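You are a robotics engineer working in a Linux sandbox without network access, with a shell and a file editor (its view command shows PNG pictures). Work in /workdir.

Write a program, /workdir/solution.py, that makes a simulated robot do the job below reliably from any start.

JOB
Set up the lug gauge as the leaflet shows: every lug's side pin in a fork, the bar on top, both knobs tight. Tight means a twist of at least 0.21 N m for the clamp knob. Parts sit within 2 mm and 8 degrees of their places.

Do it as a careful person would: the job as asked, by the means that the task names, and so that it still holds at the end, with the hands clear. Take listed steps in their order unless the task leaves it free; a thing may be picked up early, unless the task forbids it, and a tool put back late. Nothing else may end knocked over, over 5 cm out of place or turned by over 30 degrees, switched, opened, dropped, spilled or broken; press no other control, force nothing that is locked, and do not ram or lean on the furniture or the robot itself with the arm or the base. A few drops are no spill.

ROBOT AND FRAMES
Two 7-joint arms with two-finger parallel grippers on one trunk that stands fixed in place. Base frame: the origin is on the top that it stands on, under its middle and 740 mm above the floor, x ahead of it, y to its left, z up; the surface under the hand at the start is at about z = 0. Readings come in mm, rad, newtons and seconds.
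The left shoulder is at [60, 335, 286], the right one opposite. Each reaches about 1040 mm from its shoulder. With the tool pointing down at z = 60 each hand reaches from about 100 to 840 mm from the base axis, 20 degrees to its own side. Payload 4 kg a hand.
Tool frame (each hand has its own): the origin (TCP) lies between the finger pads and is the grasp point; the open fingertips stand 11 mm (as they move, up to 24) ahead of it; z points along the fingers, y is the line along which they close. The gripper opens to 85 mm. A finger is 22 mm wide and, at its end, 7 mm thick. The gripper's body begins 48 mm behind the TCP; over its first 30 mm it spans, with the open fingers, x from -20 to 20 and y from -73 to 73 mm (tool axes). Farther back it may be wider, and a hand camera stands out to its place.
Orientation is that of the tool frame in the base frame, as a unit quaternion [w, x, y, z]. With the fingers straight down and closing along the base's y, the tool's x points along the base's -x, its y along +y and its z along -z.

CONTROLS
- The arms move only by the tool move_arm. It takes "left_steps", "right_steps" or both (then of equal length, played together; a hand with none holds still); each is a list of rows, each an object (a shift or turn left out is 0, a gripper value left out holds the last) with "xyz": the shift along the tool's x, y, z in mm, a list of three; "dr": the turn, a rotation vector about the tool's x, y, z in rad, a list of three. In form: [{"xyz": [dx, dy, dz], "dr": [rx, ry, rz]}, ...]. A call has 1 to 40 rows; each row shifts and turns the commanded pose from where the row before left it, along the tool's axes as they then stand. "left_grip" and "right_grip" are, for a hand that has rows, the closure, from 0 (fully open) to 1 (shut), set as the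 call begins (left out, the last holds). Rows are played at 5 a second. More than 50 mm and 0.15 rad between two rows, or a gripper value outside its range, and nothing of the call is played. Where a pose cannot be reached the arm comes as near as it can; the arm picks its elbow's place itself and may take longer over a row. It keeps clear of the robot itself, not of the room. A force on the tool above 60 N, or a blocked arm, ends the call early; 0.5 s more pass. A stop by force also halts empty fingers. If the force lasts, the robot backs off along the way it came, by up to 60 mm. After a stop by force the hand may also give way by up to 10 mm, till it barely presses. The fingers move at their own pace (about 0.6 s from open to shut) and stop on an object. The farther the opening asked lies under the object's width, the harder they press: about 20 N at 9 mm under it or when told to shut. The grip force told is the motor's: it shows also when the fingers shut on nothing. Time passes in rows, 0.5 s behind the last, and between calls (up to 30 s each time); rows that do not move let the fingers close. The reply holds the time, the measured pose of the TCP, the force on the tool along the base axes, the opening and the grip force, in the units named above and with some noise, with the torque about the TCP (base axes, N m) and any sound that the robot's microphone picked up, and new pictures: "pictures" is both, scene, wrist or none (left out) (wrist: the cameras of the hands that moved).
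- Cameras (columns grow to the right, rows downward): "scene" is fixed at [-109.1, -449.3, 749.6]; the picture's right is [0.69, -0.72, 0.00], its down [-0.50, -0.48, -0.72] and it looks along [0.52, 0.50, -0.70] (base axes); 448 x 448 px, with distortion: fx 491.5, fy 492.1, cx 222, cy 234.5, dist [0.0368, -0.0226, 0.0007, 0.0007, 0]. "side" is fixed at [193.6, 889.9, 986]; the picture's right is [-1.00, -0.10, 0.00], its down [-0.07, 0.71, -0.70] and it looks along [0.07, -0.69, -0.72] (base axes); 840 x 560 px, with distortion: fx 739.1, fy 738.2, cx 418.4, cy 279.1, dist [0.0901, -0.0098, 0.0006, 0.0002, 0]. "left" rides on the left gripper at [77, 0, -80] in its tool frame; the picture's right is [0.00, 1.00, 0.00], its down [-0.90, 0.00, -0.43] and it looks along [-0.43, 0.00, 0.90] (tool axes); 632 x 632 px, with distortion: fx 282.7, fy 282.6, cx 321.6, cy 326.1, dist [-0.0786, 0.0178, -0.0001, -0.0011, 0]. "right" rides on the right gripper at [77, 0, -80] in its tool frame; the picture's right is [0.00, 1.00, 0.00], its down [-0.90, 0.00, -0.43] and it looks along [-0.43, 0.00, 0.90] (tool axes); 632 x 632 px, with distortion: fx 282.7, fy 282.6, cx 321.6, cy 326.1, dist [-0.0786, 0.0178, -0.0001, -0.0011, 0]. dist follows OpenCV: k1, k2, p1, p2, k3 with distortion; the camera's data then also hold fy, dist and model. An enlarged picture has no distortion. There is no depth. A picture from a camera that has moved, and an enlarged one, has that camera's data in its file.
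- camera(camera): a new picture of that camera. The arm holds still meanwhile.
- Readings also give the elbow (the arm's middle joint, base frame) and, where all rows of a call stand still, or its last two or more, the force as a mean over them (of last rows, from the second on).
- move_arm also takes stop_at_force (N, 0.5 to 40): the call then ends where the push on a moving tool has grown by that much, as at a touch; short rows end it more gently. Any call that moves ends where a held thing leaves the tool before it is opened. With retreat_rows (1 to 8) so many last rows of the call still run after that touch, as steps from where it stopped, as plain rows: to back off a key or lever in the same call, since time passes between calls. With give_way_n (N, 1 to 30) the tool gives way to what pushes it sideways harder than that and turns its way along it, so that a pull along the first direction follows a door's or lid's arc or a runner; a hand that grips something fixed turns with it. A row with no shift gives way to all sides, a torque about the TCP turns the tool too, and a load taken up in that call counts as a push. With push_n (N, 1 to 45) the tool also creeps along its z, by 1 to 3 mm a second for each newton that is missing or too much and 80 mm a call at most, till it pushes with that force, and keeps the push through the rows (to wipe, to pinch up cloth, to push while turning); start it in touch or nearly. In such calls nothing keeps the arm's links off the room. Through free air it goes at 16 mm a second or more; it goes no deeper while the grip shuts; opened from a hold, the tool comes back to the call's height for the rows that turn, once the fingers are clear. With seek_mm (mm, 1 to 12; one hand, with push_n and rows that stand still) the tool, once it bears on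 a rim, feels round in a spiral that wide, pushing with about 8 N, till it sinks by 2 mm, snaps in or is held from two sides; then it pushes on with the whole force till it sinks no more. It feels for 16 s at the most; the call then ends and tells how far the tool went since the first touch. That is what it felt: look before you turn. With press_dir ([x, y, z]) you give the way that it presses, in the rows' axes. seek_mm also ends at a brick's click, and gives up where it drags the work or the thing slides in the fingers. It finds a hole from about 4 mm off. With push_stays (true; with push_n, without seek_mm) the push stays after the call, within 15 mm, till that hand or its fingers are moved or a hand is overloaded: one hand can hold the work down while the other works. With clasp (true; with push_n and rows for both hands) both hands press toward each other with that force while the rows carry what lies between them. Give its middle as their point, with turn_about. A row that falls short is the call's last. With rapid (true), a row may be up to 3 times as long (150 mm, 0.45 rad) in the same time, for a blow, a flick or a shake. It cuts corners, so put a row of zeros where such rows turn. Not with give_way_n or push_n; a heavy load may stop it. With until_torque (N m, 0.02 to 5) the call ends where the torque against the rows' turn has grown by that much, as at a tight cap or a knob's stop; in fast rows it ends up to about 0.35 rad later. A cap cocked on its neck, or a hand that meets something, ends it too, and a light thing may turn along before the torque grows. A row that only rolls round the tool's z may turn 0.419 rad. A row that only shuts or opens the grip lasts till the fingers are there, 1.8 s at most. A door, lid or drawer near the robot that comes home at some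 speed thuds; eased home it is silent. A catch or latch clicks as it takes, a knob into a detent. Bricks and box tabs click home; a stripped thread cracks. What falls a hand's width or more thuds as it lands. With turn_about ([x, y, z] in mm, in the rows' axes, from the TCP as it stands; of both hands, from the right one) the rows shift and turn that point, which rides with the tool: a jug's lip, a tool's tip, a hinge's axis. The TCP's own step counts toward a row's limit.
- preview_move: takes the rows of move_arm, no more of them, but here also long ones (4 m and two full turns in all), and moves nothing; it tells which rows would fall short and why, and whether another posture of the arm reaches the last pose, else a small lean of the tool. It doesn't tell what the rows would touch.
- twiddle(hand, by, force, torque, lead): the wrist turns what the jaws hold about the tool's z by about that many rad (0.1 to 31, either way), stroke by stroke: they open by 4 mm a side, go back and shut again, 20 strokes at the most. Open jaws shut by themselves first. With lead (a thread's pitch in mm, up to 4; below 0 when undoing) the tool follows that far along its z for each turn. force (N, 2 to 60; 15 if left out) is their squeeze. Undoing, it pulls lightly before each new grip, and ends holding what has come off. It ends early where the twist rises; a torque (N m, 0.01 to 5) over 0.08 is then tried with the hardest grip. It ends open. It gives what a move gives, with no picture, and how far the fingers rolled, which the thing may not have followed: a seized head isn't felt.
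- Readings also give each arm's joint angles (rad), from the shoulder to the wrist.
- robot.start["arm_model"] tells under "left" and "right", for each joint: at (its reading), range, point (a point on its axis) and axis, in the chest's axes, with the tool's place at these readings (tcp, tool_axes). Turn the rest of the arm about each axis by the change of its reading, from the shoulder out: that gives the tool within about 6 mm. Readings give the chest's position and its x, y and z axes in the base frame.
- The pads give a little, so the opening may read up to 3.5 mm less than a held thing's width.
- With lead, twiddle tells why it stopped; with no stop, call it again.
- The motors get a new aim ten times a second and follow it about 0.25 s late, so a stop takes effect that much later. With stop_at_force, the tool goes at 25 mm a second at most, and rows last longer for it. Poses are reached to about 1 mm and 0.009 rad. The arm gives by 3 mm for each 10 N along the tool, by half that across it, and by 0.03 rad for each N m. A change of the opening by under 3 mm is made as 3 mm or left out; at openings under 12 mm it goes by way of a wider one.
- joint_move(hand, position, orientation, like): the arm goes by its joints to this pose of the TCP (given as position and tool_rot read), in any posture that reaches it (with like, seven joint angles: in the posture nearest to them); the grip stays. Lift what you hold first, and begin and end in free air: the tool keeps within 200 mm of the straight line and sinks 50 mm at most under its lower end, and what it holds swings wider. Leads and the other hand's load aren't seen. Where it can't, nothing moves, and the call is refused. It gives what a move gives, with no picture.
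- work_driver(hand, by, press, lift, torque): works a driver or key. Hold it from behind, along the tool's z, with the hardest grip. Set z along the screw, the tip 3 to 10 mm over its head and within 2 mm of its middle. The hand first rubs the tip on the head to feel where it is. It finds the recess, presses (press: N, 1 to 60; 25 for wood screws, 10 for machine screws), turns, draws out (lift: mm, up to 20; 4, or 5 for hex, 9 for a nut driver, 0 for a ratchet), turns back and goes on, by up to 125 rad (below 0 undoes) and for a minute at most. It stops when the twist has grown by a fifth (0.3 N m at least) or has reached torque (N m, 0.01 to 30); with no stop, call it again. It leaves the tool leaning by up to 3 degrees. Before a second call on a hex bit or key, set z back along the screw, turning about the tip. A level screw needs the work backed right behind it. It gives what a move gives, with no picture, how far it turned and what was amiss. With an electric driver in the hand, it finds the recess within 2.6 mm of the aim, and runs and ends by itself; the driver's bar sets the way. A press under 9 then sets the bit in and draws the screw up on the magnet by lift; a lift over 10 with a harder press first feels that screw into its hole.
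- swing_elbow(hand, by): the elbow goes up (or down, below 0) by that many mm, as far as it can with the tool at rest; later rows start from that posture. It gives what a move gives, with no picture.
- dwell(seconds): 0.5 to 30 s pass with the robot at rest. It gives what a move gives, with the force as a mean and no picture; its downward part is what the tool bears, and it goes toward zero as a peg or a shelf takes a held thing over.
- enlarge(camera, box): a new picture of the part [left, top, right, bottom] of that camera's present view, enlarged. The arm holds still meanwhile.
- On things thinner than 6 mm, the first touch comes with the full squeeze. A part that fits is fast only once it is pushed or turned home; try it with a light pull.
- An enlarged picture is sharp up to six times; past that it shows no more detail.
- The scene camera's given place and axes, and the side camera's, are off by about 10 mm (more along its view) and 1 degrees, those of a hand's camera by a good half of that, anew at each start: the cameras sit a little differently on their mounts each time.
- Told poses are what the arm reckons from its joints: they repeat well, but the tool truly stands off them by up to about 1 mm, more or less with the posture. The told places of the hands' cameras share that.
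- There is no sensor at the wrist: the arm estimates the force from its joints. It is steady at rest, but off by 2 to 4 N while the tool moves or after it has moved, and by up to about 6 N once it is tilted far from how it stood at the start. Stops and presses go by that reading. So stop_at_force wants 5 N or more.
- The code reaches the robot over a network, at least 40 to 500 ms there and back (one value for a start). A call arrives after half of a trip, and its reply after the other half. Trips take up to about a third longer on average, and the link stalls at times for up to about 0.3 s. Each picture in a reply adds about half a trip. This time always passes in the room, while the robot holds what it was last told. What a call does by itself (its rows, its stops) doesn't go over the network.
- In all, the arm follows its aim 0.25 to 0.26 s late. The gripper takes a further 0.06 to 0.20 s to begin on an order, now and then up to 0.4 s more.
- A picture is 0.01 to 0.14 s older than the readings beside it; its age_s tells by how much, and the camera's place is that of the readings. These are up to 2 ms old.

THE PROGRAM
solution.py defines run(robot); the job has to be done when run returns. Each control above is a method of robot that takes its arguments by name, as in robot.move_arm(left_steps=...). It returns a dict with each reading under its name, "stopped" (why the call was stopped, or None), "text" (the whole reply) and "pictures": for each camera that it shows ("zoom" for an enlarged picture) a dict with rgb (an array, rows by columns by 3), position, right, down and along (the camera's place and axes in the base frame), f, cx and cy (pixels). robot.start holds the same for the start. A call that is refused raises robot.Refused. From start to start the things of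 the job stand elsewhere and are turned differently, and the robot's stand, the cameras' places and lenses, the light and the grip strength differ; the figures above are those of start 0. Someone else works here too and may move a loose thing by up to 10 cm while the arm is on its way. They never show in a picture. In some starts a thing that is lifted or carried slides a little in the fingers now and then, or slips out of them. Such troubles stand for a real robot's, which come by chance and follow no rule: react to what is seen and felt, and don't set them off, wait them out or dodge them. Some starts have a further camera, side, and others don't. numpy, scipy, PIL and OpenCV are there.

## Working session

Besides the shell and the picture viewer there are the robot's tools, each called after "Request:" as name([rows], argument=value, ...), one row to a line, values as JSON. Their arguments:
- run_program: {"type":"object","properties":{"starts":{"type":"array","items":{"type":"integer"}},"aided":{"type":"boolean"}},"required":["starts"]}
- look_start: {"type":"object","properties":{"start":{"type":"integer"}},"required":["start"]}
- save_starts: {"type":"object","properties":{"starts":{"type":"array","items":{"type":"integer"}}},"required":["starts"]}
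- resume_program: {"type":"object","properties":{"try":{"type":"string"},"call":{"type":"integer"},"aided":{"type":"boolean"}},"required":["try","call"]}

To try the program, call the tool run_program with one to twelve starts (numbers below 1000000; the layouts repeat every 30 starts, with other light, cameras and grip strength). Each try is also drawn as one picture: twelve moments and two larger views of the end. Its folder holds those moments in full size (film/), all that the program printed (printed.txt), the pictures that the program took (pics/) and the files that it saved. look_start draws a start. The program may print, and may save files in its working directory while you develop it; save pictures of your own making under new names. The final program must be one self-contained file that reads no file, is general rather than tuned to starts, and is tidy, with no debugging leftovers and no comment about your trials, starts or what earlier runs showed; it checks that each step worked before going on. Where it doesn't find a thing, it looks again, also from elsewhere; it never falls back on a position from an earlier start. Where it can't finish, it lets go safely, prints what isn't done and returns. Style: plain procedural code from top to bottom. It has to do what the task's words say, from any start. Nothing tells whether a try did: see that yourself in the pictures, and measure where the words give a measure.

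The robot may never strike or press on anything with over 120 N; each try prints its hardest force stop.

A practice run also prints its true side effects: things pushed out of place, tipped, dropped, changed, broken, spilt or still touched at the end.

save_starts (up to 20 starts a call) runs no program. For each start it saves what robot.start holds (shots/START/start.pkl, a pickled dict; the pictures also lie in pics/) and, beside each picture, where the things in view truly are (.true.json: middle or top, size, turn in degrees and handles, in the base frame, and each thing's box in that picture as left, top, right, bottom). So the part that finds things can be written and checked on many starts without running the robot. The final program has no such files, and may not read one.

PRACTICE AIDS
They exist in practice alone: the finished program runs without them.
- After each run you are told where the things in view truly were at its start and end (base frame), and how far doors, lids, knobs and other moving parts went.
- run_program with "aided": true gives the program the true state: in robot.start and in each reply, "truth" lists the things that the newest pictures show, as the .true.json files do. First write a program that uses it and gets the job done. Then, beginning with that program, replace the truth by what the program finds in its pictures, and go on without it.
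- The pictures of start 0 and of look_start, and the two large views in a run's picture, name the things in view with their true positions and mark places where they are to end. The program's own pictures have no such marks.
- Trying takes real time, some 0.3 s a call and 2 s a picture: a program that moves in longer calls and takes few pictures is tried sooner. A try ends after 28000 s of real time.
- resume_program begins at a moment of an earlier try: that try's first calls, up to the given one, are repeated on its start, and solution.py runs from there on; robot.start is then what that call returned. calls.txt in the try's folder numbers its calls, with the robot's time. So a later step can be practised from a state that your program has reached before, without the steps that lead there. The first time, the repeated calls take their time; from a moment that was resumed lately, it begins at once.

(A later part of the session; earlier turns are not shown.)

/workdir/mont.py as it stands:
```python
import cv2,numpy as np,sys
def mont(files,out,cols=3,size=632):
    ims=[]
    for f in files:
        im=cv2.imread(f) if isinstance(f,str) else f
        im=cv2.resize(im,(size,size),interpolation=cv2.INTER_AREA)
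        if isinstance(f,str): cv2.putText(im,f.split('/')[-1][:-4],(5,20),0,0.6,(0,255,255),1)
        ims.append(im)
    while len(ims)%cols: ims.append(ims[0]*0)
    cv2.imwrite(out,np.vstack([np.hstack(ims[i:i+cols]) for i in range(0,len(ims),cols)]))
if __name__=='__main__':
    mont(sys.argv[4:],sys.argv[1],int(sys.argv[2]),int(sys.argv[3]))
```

```bash
cd /workdir && cat src/e_arm.py src/f_survey.py
```

```text
# ---------------------------------------------------------------- arms and their cameras

HANDS = {'left': 1, 'right': -1}
TRAVEL_Z = 130.0
FULL_WIDTH = 85.2


class Trouble(Exception):
    """A step did not work."""


def other(hand):
    return 'right' if hand == 'left' else 'left'


def upright(x, y, z, way=0.0):
    """The tool pointing down, with its camera toward the bearing way."""
    return at(x, y, z, way) @ np.diag([1.0, -1, -1, 1])


def tool_of(job, hand):
    w, x, y, z = job['now'][hand + '_tool_rot']
    return frame(Rotation.from_quat([x, y, z, w]).as_matrix(), job['now'][hand + '_position'])


def shoulder(hand):
    return np.array([60.0, 335.0 * HANDS[hand], 286.0])


def reach_of(hand, T):
    """The line from the shoulder to the wrist."""
    return T[:3, 3] - 309.5 * T[:3, 2] - shoulder(hand)


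def twist_of(hand, T):
    """How far the camera is turned from facing outward, which is about what the last joint has to give."""
    way = bearing(reach_of(hand, T))
    swing = np.cross(T[:3, 2], [0, 0, -1])
    level = turn(swing / (norm(swing) + 1e-9) * np.arccos(np.clip(-T[2, 2], -1, 1)))
    return wrap(bearing(level @ T[:3, 0]) - way)


def path(hand, A, B, twist=None):
    """Poses from A to B, a row apart, that keep off the arm's own foot and within the last joint's range."""
    start = twist_of(hand, A)
    if twist is not None:
        start = twist + wrap(start - twist)
    spin = twist_of(hand, B) - start + wrap(bearing(reach_of(hand, B)) - bearing(reach_of(hand, A)))
    lean = rotvec((turn([0, 0, spin]) @ A[:3, :3]).T @ B[:3, :3])
    least = min(norm(reach_of(hand, A)[:2]), norm(reach_of(hand, B)[:2]), 260)
    poses = []
    for t in np.linspace(0, 1, int(max(norm(B[:3, 3] - A[:3, 3]) / 35, (abs(spin) + norm(lean)) / 0.13)) + 2):
        T = frame(turn([0, 0, spin * t]) @ A[:3, :3] @ turn(lean * t), A[:3, 3] + t * (B[:3, 3] - A[:3, 3]))
        out = reach_of(hand, T)[:2]
        T[:2, 3] += out * max(0, least / norm(out) - 1)
        poses.append(T)
    return poses


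def route(job, hand, stops):
    """Poses from the hand's present aim through the stops."""
    poses = [job['aim'][hand]]
    twist = -HANDS[hand] * job['now'][hand + '_joint angles'][6]
    for B in stops:
        poses += path(hand, poses[-1], B, twist if len(poses) == 1 else None)[1:]
    return poses


def overhead(A, B):
    """The stops on the way from A to B over everything on the table."""
    return [at(z=TRAVEL_Z - T[2, 3]) @ T for T in (A, B) if T[2, 3] < TRAVEL_Z - 8] + [B]


def rows_of(poses):
    return [{'xyz': D[:3, 3].tolist(), 'dr': rotvec(D).tolist()} for D in (inv(a) @ b for a, b in zip(poses, poses[1:]))]


def follow_aim(job, hand, aim):
    """Keeps track of the commanded pose, around which the readings scatter by the arm's coarse steps."""
    T = tool_of(job, hand)
    off = inv(aim) @ T
    lost = job['now']['stopped'] or norm(off[:3, 3]) > 2.5 or norm(rotvec(off)) > 0.02
    job['aim'][hand] = T if lost else aim @ step_of(np.r_[0.3 * off[:3, 3], 0.2 * rotvec(off)])


def play(job, paths, width=None, **options):
    """Moves the hands through their poses, with the fingers going to width; tells why it stopped, if it did."""
    rows = {hand: rows_of(poses) for hand, poses in paths.items()}
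    count = max(map(len, rows.values())) + 1
    if width is not None:
        options.update({hand + '_grip': float(np.clip(1 - width / FULL_WIDTH, 0, 1)) for hand in paths})
    for k in range(0, count, 40):
        steps = {hand + '_steps': (r + [{}] * count)[k:min(count, k + 40)] for hand, r in rows.items()}
        job['now'] = job['robot'].move_arm(**steps, **options)
        if job['now']['stopped']:
            log('STOP', job['now']['stopped'], job['now']['time_s'])  # DBG
            break
    for hand, poses in paths.items():
        follow_aim(job, hand, poses[-1])
    return job['now']['stopped']


def move(job, hand, stops, width=None):
    """Through the stops in free air."""
    stopped = play(job, {hand: route(job, hand, stops)}, width)
    miss = inv(stops[-1]) @ tool_of(job, hand)
    if stopped or norm(miss[:3, 3]) > 6 or norm(rotvec(miss)) > 0.06:
        log('MISS', ypr(stops[-1]), miss[:3, 3], rotvec(miss), job['now'][hand + '_joint angles'])  # DBG
        raise Trouble(stopped or 'the arm fell short of its aim')


def travel(job, hand, goal, width=None):
    move(job, hand, overhead(job['aim'][hand], goal), width)


def settle(job, hand, goal):
    """Goes to a goal close by, and again while the tool stands too far beside it."""
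    for _ in range(4):
        move(job, hand, [goal])
        off = inv(goal) @ tool_of(job, hand)
        log('  settle', off[:3, 3], (rotvec(off) * 1000).round())  # DBG
        if norm(off[:2, 3]) < 0.65 and abs(rotvec(off)[2]) < 0.005:
            break


def press_on(job, hand, goal, force=10):
    """Straight on to the goal or till a touch; returns how far (mm) the tool then lacks."""
    way = goal[:3, 3] - job['aim'][hand][:3, 3]
    play(job, {hand: route(job, hand, [goal])}, stop_at_force=force)
    e = inv(goal) @ tool_of(job, hand)  # DBG
    log('  press', e[:3, 3], (rotvec(e) * 1000).round(), job['now'][hand + '_wrist_force'])  # DBG
    return (goal[:3, 3] - tool_of(job, hand)[:3, 3]) @ way / norm(way)


def fingers(job, hand, width):
    play(job, {hand: [job['aim'][hand]] * 3}, width)


def raise_elbow(job, hand):
    if abs(job['now'][hand + '_joint angles'][2]) > 0.4:
        job['now'] = job['robot'].swing_elbow(hand=hand, by=200)


def parking(hand):
    return upright(360, 600 * HANDS[hand], 260)


def take_turn(job, hand):
    """Makes room for this hand to work."""
    idle = other(hand)
    if norm((tool_of(job, idle) - parking(idle))[:3, 3]) > 20:
        travel(job, idle, parking(idle))
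    job['hand'] = hand
    raise_elbow(job, hand)


def told_place(pic):
    return frame(np.c_[pic['right'], pic['down'], pic['along']], pic['position'])


def view_of(job, hand, pic):
    told = told_place(pic)
    return make_view(pic, told @ job['skew'][hand], told @ inv(job['mount'][hand]), job['now'][hand + '_width'])


def enlarged(job, hand, box):
    return view_of(job, hand, job['robot'].enlarge(camera=hand, box=[int(b) for b in box])['pictures']['zoom'])


def picture(job, hand, point, radius):
    """An enlarged view of what lies within radius (mm) of the point."""
    lens = job['lens'][hand]
    C = put(inv(tool_of(job, hand) @ job['mount'][hand] @ job['skew'][hand]), point)
    r2 = (C[0] ** 2 + C[1] ** 2) / C[2] ** 2
    u = C[:2] / C[2] * (1 + lens['dist'][0] * r2 + lens['dist'][1] * r2 ** 2) * lens['f'] + [lens['cx'], lens['cy']]
    size = lens['rgb'].shape[0]
    half = int(np.clip(radius * lens['f'] / C[2], size / 12 + 1, size / 2 - 1))
    u = np.clip(u, half, size - half).astype(int)
    return enlarged(job, hand, [u[0] - half, u[1] - half, u[0] + half, u[1] + half])


# ---------------------------------------------------------------- calibration and survey

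def straighten(pic):
    """The picture without lens distortion."""
    def matrix(fy):
        return np.array([[pic['f'], 0, pic['cx']], [0, fy, pic['cy']], [0, 0, 1]])
    rgb = cv2.undistort(pic['rgb'], matrix(pic.get('fy', pic['f'])), np.array(pic['dist']), None, matrix(pic['f']))
    return dict(pic, rgb=rgb)


def pad_terms(views, first):
    """Terms that lay the finger pads on the views; x[first:first + 6] moves the camera on its mount."""
    return [(PADS[side], v, lambda x, T=inv(v['cam']) @ v['tool'] @ at(0, side * v['width'] / 2, tip_z(v['width'])):
             inv(step_of(x[first:first + 6])) @ T, ()) for v in views for side in PADS]


def skew_camera(job, hand, x, views):
    job['skew'][hand] = job['skew'][hand] @ step_of(x)
    for view in views:
        view['cam'] = view['cam'] @ step_of(x)


def calibrate_on_fingers(job):
    """Finds how each hand's camera truly sits, from its own fingers open and nearly shut."""
    views = {hand: [view_of(job, hand, straighten(job['lens'][hand]))] for hand in HANDS}
    play(job, {hand: [job['aim'][hand]] * 4 for hand in HANDS}, 21)
    shifts = grid(np.arange(-18, 19), np.arange(-18, 19), np.arange(-32, 33, 2))
    spread = [8, 8, 12, 0.012, 0.012, 0.012]
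    for hand in HANDS:
        views[hand].append(picture(job, hand, put(tool_of(job, hand), [0, 0, 5]), 32))
        terms = pad_terms(views[hand], 0)
        scores = sum(shift_scores(pad, view, pose(np.zeros(6)), -shifts) for pad, view, pose, _ in terms)
        fits = []
        for _ in range(6):
            best = shifts[scores.argmax()]
            scores[norm(shifts - best, axis=1) < 2.5] = -1
            fits.append(fit(terms, np.r_[best, 0, 0, 0], spread, [0.7, 0.4, 0.25]))
        x, share = fit(terms, max(fits, key=lambda f: f[1])[0], spread, [0.2, 0.12, 0.12])
        log('fingers', hand, x[:3], np.degrees(x[3:]), share)  # DBG
        skew_camera(job, hand, x, views[hand])
    return views


def calibrate_on_board(job, finger_views, views):
    """Refines the cameras' places together with the board and the base, which lie level."""
    terms = []
    for k, hand in enumerate(HANDS):
        terms += pad_terms(finger_views[hand], 6 * k)
        for view in views[hand]:
            for j, kind in ((12, 'board'), (15, 'base')):
                def pose(x, k=k, j=j, cam=view['cam'], T=job[kind]):
                    return inv(cam @ step_of(x[6 * k:6 * k + 6])) @ T @ at(x[j], x[j + 1], x[18], x[j + 2])
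                covers = [(MODELS['base'], job['base'], 0.0)] if kind == 'board' else []
                terms.append((MODELS[kind], view, pose, view['covers'] + covers))
    spread = 2 * [3, 3, 3, 0.02, 0.02, 0.02] + 2 * [5, 5, 0.05] + [3]
    x, share = fit(terms, np.zeros(19), spread, [1.5, 1, 0.6, 0.4, 0.25, 0.15, 0.15])
    log('board cal', x, share)  # DBG
    for k, hand in enumerate(HANDS):
        skew_camera(job, hand, x[6 * k:6 * k + 6], views[hand])
    for j, kind in ((12, 'board'), (15, 'base')):
        job[kind] = job[kind] @ at(x[j], x[j + 1], x[18], x[j + 2])


def overview(job, round_):
    """Views of the whole table from both hands; each round looks from other places."""
    x, y = [(310, 0), (270, 50), (370, -50), (230, -30)][round_ % 4]
    views = {hand: [] for hand in HANDS}
    for hand in HANDS:
        if tool_of(job, hand)[2, 3] < 250:
            move(job, hand, [at(z=200 - tool_of(job, hand)[2, 3]) @ tool_of(job, hand)])
        raise_elbow(job, hand)
    for station in (500, 290, 80):
        goals = {'left': upright(x, y + station, 320), 'right': upright(x, y + station - 420, 320)}
        play(job, {hand: route(job, hand, [goals[hand]]) for hand in HANDS}, FULL_WIDTH)
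        for hand in HANDS:
            size = job['lens'][hand]['rgb'].shape[0]
            views[hand].append(enlarged(job, hand, [size / 6, 0, size * 5 / 6, size * 2 / 3]))
    return views


def find_level(kind, views, centre, z, parts=(), before=None):
    """The board or the base, lying level with its origin at the height z; parts on it keep it facing as before."""
    guesses = [at(*T[:2, 3], z, bearing(T[:, 0]) + flip) for flip in (0, np.pi)
               for _, T in search(kind, views, centre, 330, 4, orientations(3, 180), [0], 2, (20, np.pi))]
    fits = []
    for T in [before] + [T for T in guesses if T[:, 0] @ before[:, 0] > 0] if parts else guesses:
        shift, share = fit_group([(kind, T)] + [(k, T @ seat) for k, seat in parts], views, T,
                                 [5, 5, 1.5, 1e-4, 1e-4, 0.1], [3, 2, 1.2, 0.7])
        fits.append((shift @ T, share))
    T, share = max(fits, key=lambda f: f[1])
    log(kind, ypr(T), [round(f[1], 2) for f in fits])  # DBG
    if share < 0.3:
        raise Trouble(f'the {kind} was not found')
    return T


def is_placed(job, kind, T):
    return any(k == kind and norm(middle(kind, T) - middle(kind, job['base'] @ seat)) < 9 for k, seat in job['placed'])


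def survey(job):
    """Looks over the table for the board, the base and the parts that are still to be set."""
    by_hand = overview(job, job['surveys'])
    job['surveys'] += 1
    views = by_hand['left'] + by_hand['right']
    if job['finger_views']:
        job['board'] = find_level('board', views, (320, 50, 10 + MODELS['board']['mid'][2]), 10)
    level = job['board'][2, 3]
    job['base'] = find_level('base', views, (*job['board'][:2, 3], level + 32), level + 16, job['placed'], job['base'])
    if job['finger_views']:
        calibrate_on_board(job, job['finger_views'], by_hand)
        job['finger_views'] = None
    job['loose'] = {}
    for kind in {kind: 0 for kind, _ in steps_left(job)}:
        covers = [(BOARD_PADS, job['board'], 0.0), (MODELS['base'], job['base'], 0.0)] if kind == 'white' else []
        count, z = {'red': (2, 8), 'white': (4, 8), 'bar': (3, 14)}.get(kind, (14, 7))
        areas = [((*job['board'][:2, 3], level + z), 520, count, covers)]
        if job['surveys'] > 1:
            areas.append((put(job['base'], [0, 0, 14]), 165, count // 2, ()))
        job['loose'][kind] = [T for T in sight(kind, views, areas) if not is_placed(job, kind, T)]
        log('survey', kind, [middle(kind, T).round().astype(int).tolist() for T in job['loose'][kind][:5]])  # DBG
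```

```bash
cd /workdir && cat src/g_plan.py
```

```text
# ---------------------------------------------------------------- choosing a grasp

def hold(axis, centre, width, spare, depths, slides, cost=0.0):
    """Two faces to grip: the fingers close along axis, open by spare, and reach past centre by a depth."""
    return {'axis': np.array(axis, float), 'centre': np.array(centre, float), 'width': width,
            'open': width + spare, 'depths': depths, 'slides': slides, 'cost': cost}


LUG_HOLDS = [hold((1, 0, 0), (0, 0, 8), 10, 7, (3.3, 2.2, 5), (0, 2, -2, 5, -5, 8, -8)),
             hold((0, 1, 0), (14, 0, 1.2), 11, 7, (4, 2, 6), (0, 3, -3, 6, -6), 6.0)]
BLOCK_HOLDS = [hold((0, 1, 0), (0, 0, 6), 49, 12, (3.5, 1), (0, 10, -10, 20, -20, 30, -30))]
HOLDS = {'gold': LUG_HOLDS, 'black': LUG_HOLDS, 'red': BLOCK_HOLDS, 'white': BLOCK_HOLDS,
         'bar': [hold((0, 1, 0), (0, 0, 5), 18, 10, (3, 1), (0, 12, -12))],
         'knob': [hold((np.cos(a), np.sin(a), 0), (0, 0, 10), 28.8, 10, (4, 2), (0,))
                  for a in np.radians(np.arange(15, 180, 30))]}
PITCHES = np.radians([0, 7, -7] + [k * a for a in range(15, 181, 15) for k in (1, -1)])
ROLLS = np.radians([0, 6, -6, 12, -12])
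# The table, and the room that the leaflet may take behind the board, in the board's frame.
SURROUNDS = make_body([box(-900, 900, -600, 600, -60, -10),
                       np.array([[x, y, z] for x in (-310, 310) for y, z in ((150, -10), (345, 265), (400, -10))])])


@lru_cache
def gripper(width):
    above = [box(-20, 20, -45, 45, -78, -48), lathe(0, 0, [(45, -78), (45, -200)], 8), box(45, 100, -24, 24, -120, -62)]
    return make_model(finger_solids(width) + above, spacing=3)


def clearance(width, T, obstacles):
    """The least gap (mm, up to 5) between the gripper at T and the obstacles (body, place)."""
    hand, least = gripper(width), 5.0
    points = put(T, hand['P'])
    for body, place in obstacles:
        P = put(inv(place), points)
        P = P[((P > body['corners'].min(0) - 5) & (P < body['corners'].max(0) + 5)).all(1)]
        if len(P):
            least = min(least, gap_to(body, P).min(), gap_to(hand, put(inv(T) @ place, body['corners'])).min())
    return least


def obstacles_of(job, taken):
    """All that stands about, as (body, place), but for the one part of the kind that is being taken."""
    things = [('base', job['base'])] + [(kind, job['base'] @ seat) for kind, seat in job['placed']]
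    things += [(kind, T) for kind, found in job['loose'].items() for T in found[:max(0, missing(job, kind) - (kind == taken))]]
    return [(SURROUNDS, job['board']), (MODELS['board'], job['board'])] + [(MODELS[kind], T) for kind, T in things]


def free_places(job, kind, R):
    """Places on the bare board for a part that rests turned by R, at any yaw, where both hands reach well."""
    model, board = MODELS[kind], job['board']
    centre, eye = board[:3, 3], put(board, [0, 0, 1e5])
    bare = shadow(BOARD_SLAB, board, eye, centre, 250, 2)
    for body, place in [(BOARD_PADS, board)] + obstacles_of(job, kind)[2:]:
        bare *= 1 - shadow(body, place, eye, centre, 250, 2)
    room = 2 * cv2.distanceTransform(bare.astype(np.uint8), cv2.DIST_L2, 3)
    rest = frame(R, -R @ model['mid'])
    spots = put(board, grid(range(-270, 271, 30), range(-110, 111, 15), [-put(rest, model['corners'])[:, 2].min()]))
    places = []
    for spot in sorted(spots, key=lambda p: norm(p[:2] - [340, 0])):
        for yaw in bearing(board[:, 0]) + np.arange(12) * np.pi / 6:
            col, row = ((put(at(*spot, yaw) @ rest, model['P']) - centre)[:, :2] / 2 + 250).astype(int).T
            if room[row, col].min() > min(40, 900 / model['radius'] + 8):
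                places.append(at(*spot, yaw) @ rest)
        if len(places) >= 20:
            break
    return places


def strain(hand, T):
    """How awkward this pose of the tool is for the arm; infinite where it is out of reach."""
    reach, twist, lean = reach_of(hand, T), abs(twist_of(hand, T)), np.pi - tilt_of(T)
    if norm(reach) < 250 or norm(reach[:2]) > 712 or twist > 2.75 or lean > 0.96:
        return np.inf
    return max(0, 275 - norm(reach)) / 25 + max(0, norm(reach) - 620) / 30 + 1.5 * max(0, twist - 1.7) + 2 * lean ** 2


def grasps(kind, T):
    """Ways to grip a part that lies at T. The pads undo a roll as they shut, so 'shut' may differ from 'come'."""
    for way in HOLDS[kind]:
        for y in (way['axis'], -way['axis']):
            level = frame(np.c_[np.cross(y, [0, 0, -1]), y, [0, 0, -1]], way['centre'])
            for pitch, roll in grid(PITCHES, ROLLS):
                shut = level @ step_of([0, 0, 0, 0, pitch, 0])
                come = shut @ step_of([0, 0, 0, roll, 0, 0])
                if (T @ come)[2, 2] > -0.57:
                    continue
                for depth in way['depths']:
                    for slide in way['slides']:
                        back = at(slide, 0, depth - tip_z(way['width']))
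                        cost = way['cost'] + 4 * min(abs(pitch), 0.5) + 12 * abs(roll) + 0.1 * abs(slide)
                        cost += 1.2 * (way['depths'][0] - depth if depth <= way['depths'][0] else 0.5)
                        yield {'way': way, 'come': come @ back, 'shut': shut @ back, 'pitch': pitch, 'cost': cost}


def reachable(job, hand, stops):
    poses = route(job, hand, stops)
    rows = rows_of([poses[k] for k in np.unique(np.linspace(0, len(poses) - 1, 40).round().astype(int))])
    reply = job['robot'].preview_move(**{hand + '_steps': rows})
    if 'every row is in reach' not in reply['text']: log('preview', reply['text'][:600])  # DBG
    return 'every row is in reach' in reply['text']


def plan_carry(job, kind, T, goals):
    """The best hand and grasp to take a part from T to one of the goals, or None."""
    obstacles, options, gaps = obstacles_of(job, kind), [], {}
    for n, grasp in enumerate(grasps(kind, T)):
        for hand in HANDS:
            cost = grasp['cost'] + strain(hand, T @ grasp['come']) + 0.7 * (hand != job['hand'])
            if cost < np.inf:
                options.append((cost, n, hand, grasp))
    options.sort(key=lambda o: o[0])

    def squeeze(key, width, tool, things):
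        if key not in gaps:
            gaps[key] = clearance(width, tool, things)
        return np.inf if gaps[key] < 0.7 else 1.5 * max(0, 2.2 - gaps[key])
    plans = []
    for cost, n, hand, grasp in options:
        if len(plans) > 5 and cost > sorted(p['cost'] for p in plans)[5]:
            break
        ease, k = min((strain(hand, goal @ grasp['shut']), k) for k, goal in enumerate(goals))
        width = grasp['way']['open']
        if ease < np.inf:
            cost += ease + squeeze(n, width, T @ grasp['come'], obstacles + [(MODELS[kind], T)])
            if cost < np.inf:
                cost += squeeze((n, k), width, goals[k] @ grasp['shut'], obstacles)
            if cost < np.inf:
                plans.append(dict(grasp, cost=cost, hand=hand, goal=goals[k]))
    for plan in sorted(plans, key=lambda p: p['cost'])[:12]:
        hand, pick, drop = plan['hand'], T @ plan['come'], plan['goal'] @ plan['shut']
        take_turn(job, hand)
        if reachable(job, hand, overhead(tool_of(job, hand), pick) + overhead(pick, drop)):
            log('plan', hand, round(plan['cost'], 1), 'pitch', round(np.degrees(plan['pitch'])), 'tcp', plan['come'][:3, 3],  # DBG
                'twist', round(twist_of(hand, pick), 2), round(twist_of(hand, drop), 2), 'span', norm(reach_of(hand, pick)).round())  # DBG
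            return plan
    return None


def plan_aside(job, kind, T):
    """A carry that sets the part down where and how it is easier to take again, or None."""
    tips = [turn(np.multiply(axis, a)) for axis in ((1, 0, 0), (0, 1, 0)) for a in (0.45, -0.45)]
    sides = {'knob': [turn([np.pi / 2, 0, 0]) @ turn([0, 0, a]) for a in np.radians(np.arange(15, 360, 30))],
             **{lug: [turn([0, -np.pi / 2, 0]), turn([side * np.pi / 2, 0, 0])] for lug, side in LUG_SIDE.items()}}
    for R in [np.eye(3)] + tips + (sides.get(kind, []) if tilt_of(T) > 1.8 else []):
        goals = free_places(job, kind, R)
        plan = plan_carry(job, kind, T, goals) if goals else None
        if plan:
            return plan
    return None
```

```bash
cd /workdir && cat src/h_job.py src/z_dev.py
```

```text
# ---------------------------------------------------------------- taking a part

def close_look(job, kind, centre):
    """Looks from two sides at what lies near centre; returns its place if it is a part of this kind."""
    centre = np.r_[centre[:2], max(centre[2], job['board'][2, 3] + 4)]
    spans = {hand: norm((centre - shoulder(hand))[:2]) for hand in HANDS}
    hand = min(HANDS, key=lambda h: max(0, 250 - spans[h]) * 6 + spans[h] - 120 * (h == job['hand']))
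    take_turn(job, hand)
    radius, views = MODELS[kind]['radius'], []
    for side in (-1, 1):
        spot = upright(*centre[:2], 170 if radius > 100 else TRAVEL_Z, bearing(centre - shoulder(hand)))
        travel(job, hand, spot @ at(np.clip(spans[hand] - 27, 215, 680) - spans[hand], 55 * side, 0), FULL_WIDTH)
        views.append(picture(job, hand, centre, radius + 20))
    tilts = (0,) if radius > 100 else (0, 15) if radius > 30 else (0, 18, 36)
    T, share = locate(kind, views, centre, 18, tilts, covers=[(MODELS['base'], job['base'], 0.0)])
    if share < 0.47 and radius < 30:
        T, share = max((T, share), locate_tumbled(kind, views, centre), key=lambda f: f[1])
    log('close', kind, hand, ypr(T), round(share, 2))  # DBG
    dbg('close', views, [(kind, T)])  # DBG
    if share < (0.41 if radius < 30 else 0.36) or is_placed(job, kind, T):
        return None
    return T if kind not in LUG_SIDE or lug_colour(views, T) == kind else None


def find_part(job, kind):
    """The place of the next loose part of this kind; it is taken off the lists of sightings."""
    for _ in range(min(len(job['loose'][kind]), missing(job, kind) + 3)):
        T = close_look(job, kind, middle(kind, job['loose'][kind].pop(0)))
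        if T is not None:
            for k, found in job['loose'].items():
                found[:] = [U for U in found if norm((middle(k, U) - middle(kind, T))[:2]) > 12]
            return T
    raise Trouble(f'no {kind} part was found')


def check_hold(job, hand, way):
    if not way['width'] - 4 < job['now'][hand + '_width'] < way['width'] + 1.5:
        raise Trouble('the part is not between the fingers')


def pick(job, kind, T, plan):
    """Grips the part, notes its place in the tool's frame and lifts it."""
    hand, way = plan['hand'], plan['way']
    travel(job, hand, T @ plan['come'] @ at(z=-40), way['open'])
    view = picture(job, hand, middle(kind, T), min(MODELS[kind]['radius'] + 8, 110))
    T0 = T  # DBG
    T, share = fit_pose(kind, [view], T, [1, 1, 0.5, 0.02, 0.02, 0.05], [1, 0.6, 0.3, 0.2, 0.15])
    log('pregrasp', T[:3, 3] - T0[:3, 3], np.degrees(rotvec(T @ inv(T0))), round(share, 2))  # DBG
    dbg('pre', [view], [(kind, T)])  # DBG
    if share < 0.33:
        raise Trouble('the part is no longer where it was')
    move(job, hand, [T @ plan['come'] @ at(z=-17)])
    if press_on(job, hand, T @ plan['come']) > 2:
        raise Trouble('the fingers met something')
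    held = inv(tool_of(job, hand)) @ T
    fingers(job, hand, 0)
    log('grip', job['now'][hand + '_width'], job['now'][hand + '_finger_force'], job['now'][hand + '_wrist_force'])  # DBG
    check_hold(job, hand, way)
    axis, centre = held[:3, :3] @ way['axis'], put(held, way['centre'])
    square = turn(np.cross(axis, [0, np.sign(axis[1]), 0])) @ held[:3, :3]
    job['held'] = {'kind': kind, 'way': way, 'T': frame(square, centre * [1, 0, 1] - square @ way['centre'])}
    move(job, hand, [at(z=25) @ job['aim'][hand]])


def release(job, hand):
    """Opens the fingers and draws them back; the part's place becomes the first one to look at again."""
    held, job['held'] = job['held'], None
    job['last'] = held['kind'], tool_of(job, hand) @ held['T']
    fingers(job, hand, held['way']['open'])
    move(job, hand, [job['aim'][hand] @ at(z=-30)])


def set_down(job, hand, place):
    """Lowers the held part onto the board till it touches, and lets go."""
    goal = place @ inv(job['held']['T'])
    travel(job, hand, at(z=18) @ goal)
    press_on(job, hand, at(z=-2.5) @ goal, 8)
    release(job, hand)


def let_go(job):
    """Frees the working hand: what it still holds is put down on the bare board."""
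    hand, held = job['hand'], job['held']
    if held and job['now'][hand + '_width'] > 4:
        T = tool_of(job, hand) @ held['T']
        places = free_places(job, held['kind'], turn([0, 0, -bearing(T[:, 0])]) @ T[:3, :3])
        try:
            set_down(job, hand, min(places or [T], key=lambda place: strain(hand, place @ inv(held['T']))))
            return
        except Trouble as trouble:
            print('While putting a part down:', trouble)
    job['held'] = None
    fingers(job, hand, job['now'][hand + '_width'] + 8)
    play(job, {hand: route(job, hand, [job['aim'][hand] @ at(z=-30)])})


# ---------------------------------------------------------------- setting a part

# Heights (mm) above its seat at which a part is lined up, and the radius that the pictures take in.
HOVERS = {'red': (24, 12), 'white': (24, 12), 'gold': (20, 8), 'black': (20, 8), 'bar': (40, 28), 'knob': (40, 19)}
SIGHTS = {'red': 75, 'white': 75, 'gold': 36, 'black': 36, 'bar': 150, 'knob': 60}
SEAT_TURNS = {'bar': (0, np.pi), 'knob': np.arange(12) * np.pi / 6}
THREAD_START = 7.5


def held_place(kind, view, held, wide):
    """The held part's place in the tool's frame, as the view shows it, and the share of its edges found."""
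    T = view['tool'] @ held
    pivot = view['tool'] @ at(*middle(kind, held))
    spread = [2, 0.3, 2, 0.01, 0.15, 0.01]
    guesses = grid([0], [0], (0, -3, 3, 6), [0], (0, -0.2, 0.2), [0]) if wide else [np.zeros(6)]
    shift, _ = max((fit_group([(kind, T)], [view], pivot, spread, [1, 0.6, 0.3], guess=g) for g in guesses), key=lambda f: f[1])
    last, share = fit_group([(kind, shift @ T)], [view], pivot, spread, [0.25, 0.15, 0.12])
    return inv(view['tool']) @ last @ shift @ T, share


def support_of(job, kind, seat):
    """What a part is lined up by, with places in the base's frame: a lug by its block, the rest by all there is."""
    if kind in LUG_SIDE:
        return [(k, T) for k, T in job['placed'] if k in BLOCK_SIDE and T[0, 3] * seat[0, 3] > 0]
    return [('base', np.eye(4))] + [(k, T) for k, T in job['placed'] if k not in (kind, 'knob')]


def base_place(job, kind, seat, view, base, covers):
    """The base's place as this view shows it near the seat, and the share of edges found."""
    things = [(k, base @ T) for k, T in support_of(job, kind, seat)]
    shift, share = fit_group(things, [view], at(*(base @ seat)[:3, 3]), [2, 2, 0.7, 0.002, 0.002, 0.02],
                             [1.2, 0.7, 0.4, 0.25, 0.15], covers)
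    return shift @ base, share


def line_up(job, hand, seat):
    """Brings the held part just over its seat; returns the tool's pose that seats it, and the base's place."""
    held, base = job['held'], job['base']
    kind = held['kind']
    for k, lift in enumerate(HOVERS[kind]):
        goal = at(z=lift) @ base @ seat @ inv(held['T'])
        if norm((goal - job['aim'][hand])[:2, 3]) < 12:
            move(job, hand, [goal])
        else:
            travel(job, hand, goal)
        check_hold(job, hand, held['way'])
        view = picture(job, hand, put(base @ seat, [0, 0, lift / 2 + 5]), SIGHTS[kind])
        h0, b0 = held['T'], base  # DBG
        T, share = held_place(kind, view, held['T'], not k)
        base, ground = base_place(job, kind, seat, view, base, [(MODELS[kind], view['tool'] @ T, 1.0)])
        log('hover', lift, 'held', middle(kind, T) - middle(kind, h0), np.degrees(rotvec(T @ inv(h0))), round(share, 2),  # DBG
            'base', (base @ seat - b0 @ seat)[:3, 3], np.degrees(rotvec(base @ inv(b0)))[2].round(2), round(ground, 2), job['now'][hand + '_width'])  # DBG
        dbg('hover', [view], [(kind, view['tool'] @ T)] + [(k, base @ U) for k, U in support_of(job, kind, seat)])  # DBG
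        if share < 0.3 or ground < 0.25:
            raise Trouble('the part or its seat is not as expected')
        held['T'] = T
    return base @ seat @ inv(held['T']), base


def is_seated(job, kind, seat, hand, base, covers=()):
    """Whether a fresh view shows the part in its seat."""
    view = picture(job, hand, middle(kind, base @ seat), SIGHTS[kind])
    base, _ = base_place(job, kind, seat, view, base, [(MODELS[kind], base @ seat, 1.0), *covers])
    T, share = fit_pose(kind, [view], base @ seat, [1, 1, 0.5, 0.05, 0.05, 0.05], [0.8, 0.5, 0.3, 0.2, 0.15], covers)
    off = inv(base @ seat) @ T
    log('seated', off[:3, 3], np.degrees(rotvec(off)), round(share, 2))  # DBG
    dbg('seated', [view], [(kind, T)])  # DBG
    return share > 0.33 and norm(off[:3, 3]) < 1.6 and norm(rotvec(off)) < 0.08


def place(job, hand, seat):
    """Puts the held part into its seat, and a knob onto the start of its stud's thread."""
    kind = job['held']['kind']
    rise = THREAD_START * (kind == 'knob')
    for _ in range(3):
        goal, base = line_up(job, hand, seat)
        settle(job, hand, at(z=HOVERS[kind][1] - 1.5) @ goal)
        lack = press_on(job, hand, at(z=rise) @ goal)
        log('lack', round(lack, 2))  # DBG
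        if lack < 2:
            break
    else:
        raise Trouble(f'the {kind} part does not go into its seat')
    release(job, hand)
    if not (knob_rise(job, seat) < rise + 2 if kind == 'knob' else is_seated(job, kind, seat, hand, base)):
        raise Trouble(f'the {kind} part is not in its seat')


def set_part(job, kind, seat):
    """Brings a loose part to its seat, setting it down on the way where one grip does not do."""
    for _ in range(5):
        T = find_part(job, kind)
        plan = plan_carry(job, kind, T, [job['base'] @ seat @ at(yaw=a) for a in SEAT_TURNS.get(kind, (0,))])
        if plan:
            pick(job, kind, T, plan)
            place(job, plan['hand'], inv(job['base']) @ plan['goal'])
            job['placed'].append((kind, seat))
            job['last'] = None
            return
        plan = plan_aside(job, kind, T)
        if plan:
            pick(job, kind, T, plan)
            set_down(job, plan['hand'], plan['goal'])
        job['loose'][kind].insert(0 if plan else missing(job, kind) - 1, plan['goal'] if plan else T)
    raise Trouble(f'no grasp fits the {kind} part')


def look_down(job, point, height):
    """Brings the hand that reaches best over the point, with its camera square to the bar."""
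    poses = [(hand, upright(*point[:2], point[2] + height, bearing(job['base'][:, 1]) + a)) for hand in HANDS for a in (0, np.pi)]
    hand, T = min(poses, key=lambda p: strain(*p) + 0.3 * abs(twist_of(*p)) + 0.7 * (p[0] != job['hand']))
    take_turn(job, hand)
    now = job['aim'][hand]
    if norm((now - T)[:2, 3]) < 12 and now[2, 2] < -0.99:
        move(job, hand, [at(z=T[2, 3] - now[2, 3]) @ now, T], 55)
    else:
        travel(job, hand, T, 55)
    return hand


def review_lugs(job):
    """Looks at every lug again before the bar covers it; one that has left its seat counts as loose."""
    covers = [(MODELS['bar'], T, 1.0) for T in job['loose']['bar'][:1]]
    for kind, side in LUG_SIDE.items():
        hand = look_down(job, put(job['base'], [55 * side, 0, 0]), 100)
        for k, (other_kind, seat) in enumerate(job['placed']):
            if other_kind == kind and not is_seated(job, kind, seat, hand, job['base'], covers):
                del job['placed'][k]
                job['last'] = kind, job['base'] @ seat
                raise Trouble(f'a {kind} lug has left its seat')


# ---------------------------------------------------------------- the knobs

LEAD, NEAR_BAR, TWIST = 1.25, 0.8, 0.34
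KNOB_ROOM = make_body([lathe(0, 0, [(15, 0), (15, 23)])])


def knob_rise(job, seat):
    """How far (mm) the knob on this stud stands above its seat, as a fresh view shows it."""
    hand = look_down(job, (job['base'] @ seat)[:3, 3], 55)
    view = picture(job, hand, middle('knob', job['base'] @ seat), SIGHTS['knob'])
    base, ground = base_place(job, 'knob', seat, view, job['base'], [(KNOB_ROOM, job['base'] @ seat, 0.5)])
    T, share = max((fit_pose('knob', [view], base @ seat @ at(z=z, yaw=yaw), [0.1, 0.1, 2, 0.005, 0.005, 0.2], [0.8, 0.5, 0.3, 0.2, 0.15])
                    for z, yaw in grid((0, 2.5, 5, 7.5), (0, 0.17, 0.35))), key=lambda f: f[1])
    log('rise', hand, (inv(base @ seat) @ T)[:3, 3], round(share, 2), 'base', (base @ seat - job['base'] @ seat)[:3, 3], round(ground, 2), job['now']['time_s'])  # DBG
    dbg('rise', [view], [('knob', T), ('bar', base @ STEPS[8][1])])  # DBG
    if share < 0.33 or ground < 0.25:
        raise Trouble('no knob is seen on the stud')
    job['base'] = at(*((base - job['base']) @ seat)[:2, 3]) @ job['base']
    return (inv(base @ seat) @ T)[2, 3]


def turn_knob(job, seat, rise, by, torque):
    """Turns the knob that the hand stands over; tells whether its twist rose to the torque."""
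    hand = job['hand']
    goal = frame(job['aim'][hand][:3, :3], put(job['base'] @ seat, [0, 0, rise + 6 + tip_z(28.8)]))
    move(job, hand, [at(z=12) @ goal], 40)
    settle(job, hand, goal)
    job['now'] = job['robot'].twiddle(hand=hand, by=by, lead=LEAD, torque=torque)
    job['aim'][hand] = tool_of(job, hand)
    log('twiddle', round(by, 1), torque, (inv(goal) @ job['aim'][hand])[:3, 3], [l for l in job['now']['text'].split('\n') if not l.startswith(('left_', 'right_', 'chest'))])  # DBG
    return 'rose to the torque' in (job['now']['stopped'] or '')


def run_down(job, seat):
    """Screws a knob down to just above the bar; tightened alone, it would rock the bar over the outer lug."""
    for _ in range(8):
        rise = knob_rise(job, seat)
        if rise < NEAR_BAR + 0.35:
            return
        if turn_knob(job, seat, rise, min(16, (rise - NEAR_BAR) / LEAD * 2 * np.pi), 0.15) and rise < 2:
            return
    raise Trouble('a knob does not run down its stud')


def tighten(job, seat):
    for _ in range(4):
        if turn_knob(job, seat, knob_rise(job, seat), 8, TWIST):
            return
    raise Trouble('a knob does not come tight')


def clamp(job):
    """Runs both knobs down, tightens them in turn and checks that they and the bar sit right."""
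    bar, first, second = (seat for _, seat in STEPS[-3:])
    for seat in (second, first):
        run_down(job, seat)
    mark(job, 'down')  # DBG
    for seat in (first, second, first):
        tighten(job, seat)
    if max(abs(knob_rise(job, seat)) for seat in (first, second)) > 1.8:
        raise Trouble('a knob is tight but not down on the bar')
    if not is_seated(job, 'bar', bar, look_down(job, (job['base'] @ bar)[:3, 3], 90), job['base']):
        raise Trouble('the bar does not lie level')


# ---------------------------------------------------------------- the job

def work(job):
    """Does the leaflet's steps that are left."""
    while steps_left(job):
        kind, seat = steps_left(job)[0]
        mark(job, 'step')  # DBG
        log('=====', kind, job['now']['time_s'])  # DBG
        if kind == 'bar':
            review_lugs(job)
        set_part(job, kind, seat)
    mark(job, 'clamp')  # DBG
    clamp(job)


def run(robot):
    start = robot.start
    job = {'robot': robot, 'now': start, 'hand': 'left', 'surveys': 0, 'base': None, 'loose': {}, 'placed': [],
           'held': None, 'last': None,
           'lens': {hand: start['pictures'][hand] for hand in HANDS}, 'skew': {hand: np.eye(4) for hand in HANDS}}
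    job['aim'] = {hand: tool_of(job, hand) for hand in HANDS}
    job['mount'] = {hand: inv(tool_of(job, hand)) @ told_place(job['lens'][hand]) for hand in HANDS}
    job['finger_views'] = calibrate_on_fingers(job)
    persist(job)


def persist(job, looked=False):
    """Works through the job; after a mishap it frees the hand, looks at everything again and goes on."""
    done, setbacks = False, {}
    while not done and max(setbacks.values(), default=0) < 6:
        try:
            if not looked:
                survey(job)
            looked = False
            if job['last']:
                job['loose'][job['last'][0]].insert(0, job['last'][1])
                job['last'] = None
            work(job)
            done = True
        except (Trouble, job['robot'].Refused) as trouble:
            print('Setback:', trouble)
            log('TROUBLE', trouble, job['now']['time_s'])  # DBG
            setbacks[len(job['placed'])] = setbacks.get(len(job['placed']), 0) + 1
            let_go(job)
    for hand in HANDS:
        play(job, {hand: route(job, hand, overhead(job['aim'][hand], parking(hand)))})
    if done:
        print('The gauge is set up and both knobs are tight.')
    else:
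        print('Not done. Parts not set:', ', '.join(kind for kind, _ in steps_left(job)) or 'none', '- the knobs may not be tight.')


import pickle, time, traceback
cv2.setNumThreads(1)
np.set_printoptions(precision=2, suppress=True, linewidth=200)
DEV = {'calls': 0, 'n': 0, 'ims': []}
def log(*a):
    with open('log.txt', 'a') as f: print(*a, file=f)
def ypr(T): return np.r_[T[:3, 3], np.degrees(bearing(T[:, 0])), np.degrees(tilt_of(T))].round(1)
def dbg(name, views, things):
    for v in views:
        im = v['rgb'][..., ::-1].copy()
        for kind, T in things:
            T = inv(v['cam']) @ T; m = MODELS[kind]; i = seen_edges(m, v, T, v['covers'])
            for u in pixels(v, put(T, m['P'][i])): cv2.circle(im, tuple((u * 16).round().astype(int)), 12, (0, 255, 0), -1, cv2.LINE_AA, 4)
        DEV['n'] += 1
        cv2.imwrite(f"d{DEV['n']:03d}_{name}_{things[0][0]}.jpg", im)
        pickle.dump({'png': cv2.imencode('.png', v['rgb'])[1], 'f': v['f'], 'cx': v['c'][0], 'cy': v['c'][1], 'cam': v['cam'], 'tool': v['tool'], 'width': v['width'], 'things': things},
                    open(f"d{DEV['n']:03d}_{name}_{things[0][0]}.pkl", 'wb'))
def mark(job, name, **more):
    log('mark', name, DEV['calls'], 'd', DEV['n'])
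    pickle.dump(({k: v for k, v in job.items() if k != 'robot'}, more), open(f"mark{DEV['calls']}.pkl", 'wb'))
class Counting:
    def __init__(self, robot): self._r = robot
    def __getattr__(self, k):
        a = getattr(self._r, k)
        if k in ('start', 'Refused'): return a
        def call(**kw):
            DEV['calls'] += 1
            return a(**kw)
        return call
_run = run
def run(robot):
    t = time.time()
    try:
        if RESUME:
            job, more = pickle.load(open(RESUME, 'rb')); job['robot'] = Counting(robot); DEV['calls'] = int(RESUME.split('mark')[-1][:-4])
            (globals().get('experiment') or (lambda job: persist(job, True)))(job, **more)
        else:
            _run(Counting(robot))
    except SystemExit:
        pass
    except Exception:
        log(traceback.format_exc()); print(traceback.format_exc()[-300:])
    log('END', DEV['calls'], 'calls', round(time.time() - t), 's real', round(time.process_time()), 's cpu')
```

```bash
cd /workdir && cat dev.py sm.py pl.py t14.py build.py && ls runs | tail -30 && ls
```

```text
import os
os.environ['OMP_NUM_THREADS']=os.environ['OPENBLAS_NUM_THREADS']='1'
import glob,pickle,time,sys
for _f in sorted(glob.glob('/workdir/src/[a-y]_*.py')): exec(compile(open(_f).read(),_f,'exec'))
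cv2.setNumThreads(1)
from mont import mont
from multiprocessing import Pool
np.set_printoptions(precision=2,suppress=True,linewidth=200)
def load(s):
    d=pickle.load(open(f'/workdir/data/{s}.pkl','rb'))
    for p in d['views']: p.update(make_view(p,p['cam'],p['tool'],p['width']))
    d['survey']=[v for v in d['views'] if v['tag']=='survey']
    return d
def draw(v,items,scale=1,crop=None):
    im=cv2.resize(v['rgb'][...,::-1],None,fx=scale,fy=scale,interpolation=cv2.INTER_CUBIC).copy()
    for model,T in items:
        T=inv(v['cam'])@T; i=seen_edges(model,v,T,v['covers'])
        for u in (pixels(v,put(T,model['P'][i]))+.5)*scale-.5: cv2.circle(im,tuple((u*16).round().astype(int)),10,(0,255,0),-1,cv2.LINE_AA,4)
    return im
def ypr(T): return np.r_[T[:3,3],np.degrees(bearing(T[:,0])),np.degrees(tilt_of(T))].round(1)
NAME={'board':'gauge kit board','base':'gauge base','bar':'gauge bar','red':'nest block','white':'nest block','gold':'plated lug','black':'plated lug','knob':'clamp knob'}
def loadv(f):
    p=pickle.load(open(f,'rb')); p['rgb']=cv2.imdecode(p['png'],1)
    return make_view(p,p['cam'],p['tool'],p['width']),p['things']
import sys,glob,re
for f in sorted(glob.glob(f'/workdir/runs/{sys.argv[1]}_*/log.txt'),key=lambda f:int(re.search(r'start(\d+)',f)[1])):
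    L=open(f).read().splitlines(); step=''; out=[]
    for l in L:
        if l.startswith('====='): step=l[6:].split()[0]
        if l.startswith('mark clamp'): step='clamp'
        if l.startswith(('TROUBLE','STOP','MISS','Traceback','preview')) and not ('push on' in l): out.append(f'   [{step}] {l[:150]}')
        if l.startswith('lack') and float(l.split()[1])>=2: out.append(f'   [{step}] {l}')
    p=open(f.replace('log.txt','printed.txt')).read().strip().splitlines()
    g=[l.split()[2] for l in L if l.startswith('grip')]
    print(f.split('/')[-2],L[-1],'grip',g[:1],'|',p[-1][:90] if p else ''); print(*out[:int(sys.argv[2]) if len(sys.argv)>2 else 8],sep='\n',end='\n' if out else '')
exec(open('/workdir/dev.py').read())
LOG=[]
def log(*a): LOG.append(' '.join(map(str,a)))
def reachable(*a): return True
def take_turn(job,h): job['hand']=h
def tool_of(job,h): return upright(360,300*HANDS[h],260)
def mkjob(s):
    d=pickle.load(open(f'data/{s}.pkl','rb')); t={x['name']:x for x in d['truth']}
    def lev(n,z): c=t[n]['centre']; return at(c[0],c[1],z,np.radians(t[n]['yaw']))
    job={'board':lev('gauge kit board',10),'base':lev('gauge base',26),'placed':[],'hand':'left','loose':{k:[] for k in HOLDS}}
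    for k,T,q,_ in pickle.load(open(f'data/pose{s}.pkl','rb')): job['loose'][k].append(T)
    job['loose']['bar']=[lev('gauge bar',t['gauge bar']['centre'][2]-5)]
    return job
def goals_of(job,kind,seat):
    return [job['base']@seat@at(yaw=a) for a in {'bar':(0,np.pi),'knob':np.arange(12)*np.pi/6}.get(kind,(0,))]
def one(s):
    job=mkjob(s); out=[]
    for kind,seat in STEPS:
        T=job['loose'][kind].pop(0); t0=time.time()
        for k in range(3):
            p=plan_carry(job,kind,T,goals_of(job,kind,seat))
            if p:
                if p['cost']>6 or k: out.append(f"{s} {kind} {ypr(T)} {LOG[-1]} {time.time()-t0:.0f}s")
                break
            p=plan_aside(job,kind,T)
            out.append(f"{s} {kind} {ypr(T)} ASIDE {p and LOG[-1]} -> {p and ypr(p['goal'])} {time.time()-t0:.0f}s")
            if not p: break
            T=p['goal']
            if tilt_of(T)<0.5: T=at(*T[:2,3],10,bearing(T[:,0]))
        job['placed'].append((kind,seat))
    return out
if __name__=='__main__':
    with Pool(2) as P:
        for o in P.imap(one,[int(a) for a in sys.argv[1:]] or range(30)): print(*o,sep='\n',end='\n' if o else '',flush=True)
exec(open('/workdir/dev.py').read())
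def one(run):
    out=[]
    for f in sorted(glob.glob(f'runs/{run}/d*rise*.pkl')):
        v,th=loadv(f); K,B=th[0][1],th[1][1]
        x=np.sign((inv(B)@K)[0,3])*STUD_X; seat=B@at(x,0,10)
        cov=[(KNOB_ROOM,seat,0.5)]
        sh,g=max((fit_group([('bar',B)],[v],seat,[2,2,0.7,0.002,0.002,0.02],[1.0,0.6,0.4,0.25,0.15],cov,[dx,dy,0,0,0,0]) for dx,dy in grid((-1.5,1.5),(-2,0,2))),key=lambda f:f[1])
        seat=sh@seat
        T,q=max((fit_pose('knob',[v],seat@at(z=z,yaw=a),[0.1,0.1,2,0.005,0.005,0.2],[0.8,0.5,0.3,0.2,0.15]) for z,a in grid((0,2.5,5,7.5),(0,0.17,0.35))),key=lambda f:f[1])
        out.append(f"{'+' if x>0 else '-'}{(inv(seat)@T)[2,3]:.2f}({(inv(B)@K)[2,3]-10:.1f},{g:.2f})")
    return run+' '+' '.join(out)
with Pool(2) as p: print(*p.map(one,['016_start3','018_start2','018_start4','018_start5','018_start7']),sep='\n')
import glob,sys,re
# build.py final | dev [markfile [experiment.py]]
src=''.join(open(f).read() for f in sorted(glob.glob('/workdir/src/[a-y]_*.py')))
if sys.argv[1]=='final':
    src=''.join(l for l in src.splitlines(True) if '# DBG' not in l)
else:
    src+=open('/workdir/src/z_dev.py').read()+f"RESUME = {('/workdir/'+sys.argv[2]) if len(sys.argv)>2 else None!r}\n"
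    if len(sys.argv)>3: src+=open(sys.argv[3]).read()
compile(src,'solution.py','exec'); open('/workdir/solution.py','w').write(src); print(len(src.splitlines()),'lines')
010_start16
010_start17
010_start18
010_start19
010_start20
011_start21
011_start22
011_start23
011_start24
011_start25
011_start26
011_start27
011_start28
011_start29
012_start3
013_start3
014_start3
015_start3
016_start3
017_start3
018_start0
018_start1
018_start12
018_start2
018_start20
018_start21
018_start29
018_start4
018_start5
018_start7
build.py
bund.py
cad.py
cal_all.py
col1.py
col2.py
data
dev.py
e1.py
e2.py
e3.py
e4.py
ex1.py
ex2.py
ex3.py
ex4.py
f1.pkl
f1.py
f2.py
f3.pkl
f3.py
f4.pkl
f4.py
f5.pkl
f5.py
f6.py
f7.pkl
f7.py
g1.py
h1.py
h2.py
h3.py
lib0.py
mont.py
pics
pl.py
runs
shots
sm.py
solution.py
src
start0
t1.py
t10.py
t11.py
t12.py
t13.py
t14.py
t2.py
t3.py
t4.py
t5.py
t6.py
t7.py
t8.py
t9.py
tl.py
vis.py
```

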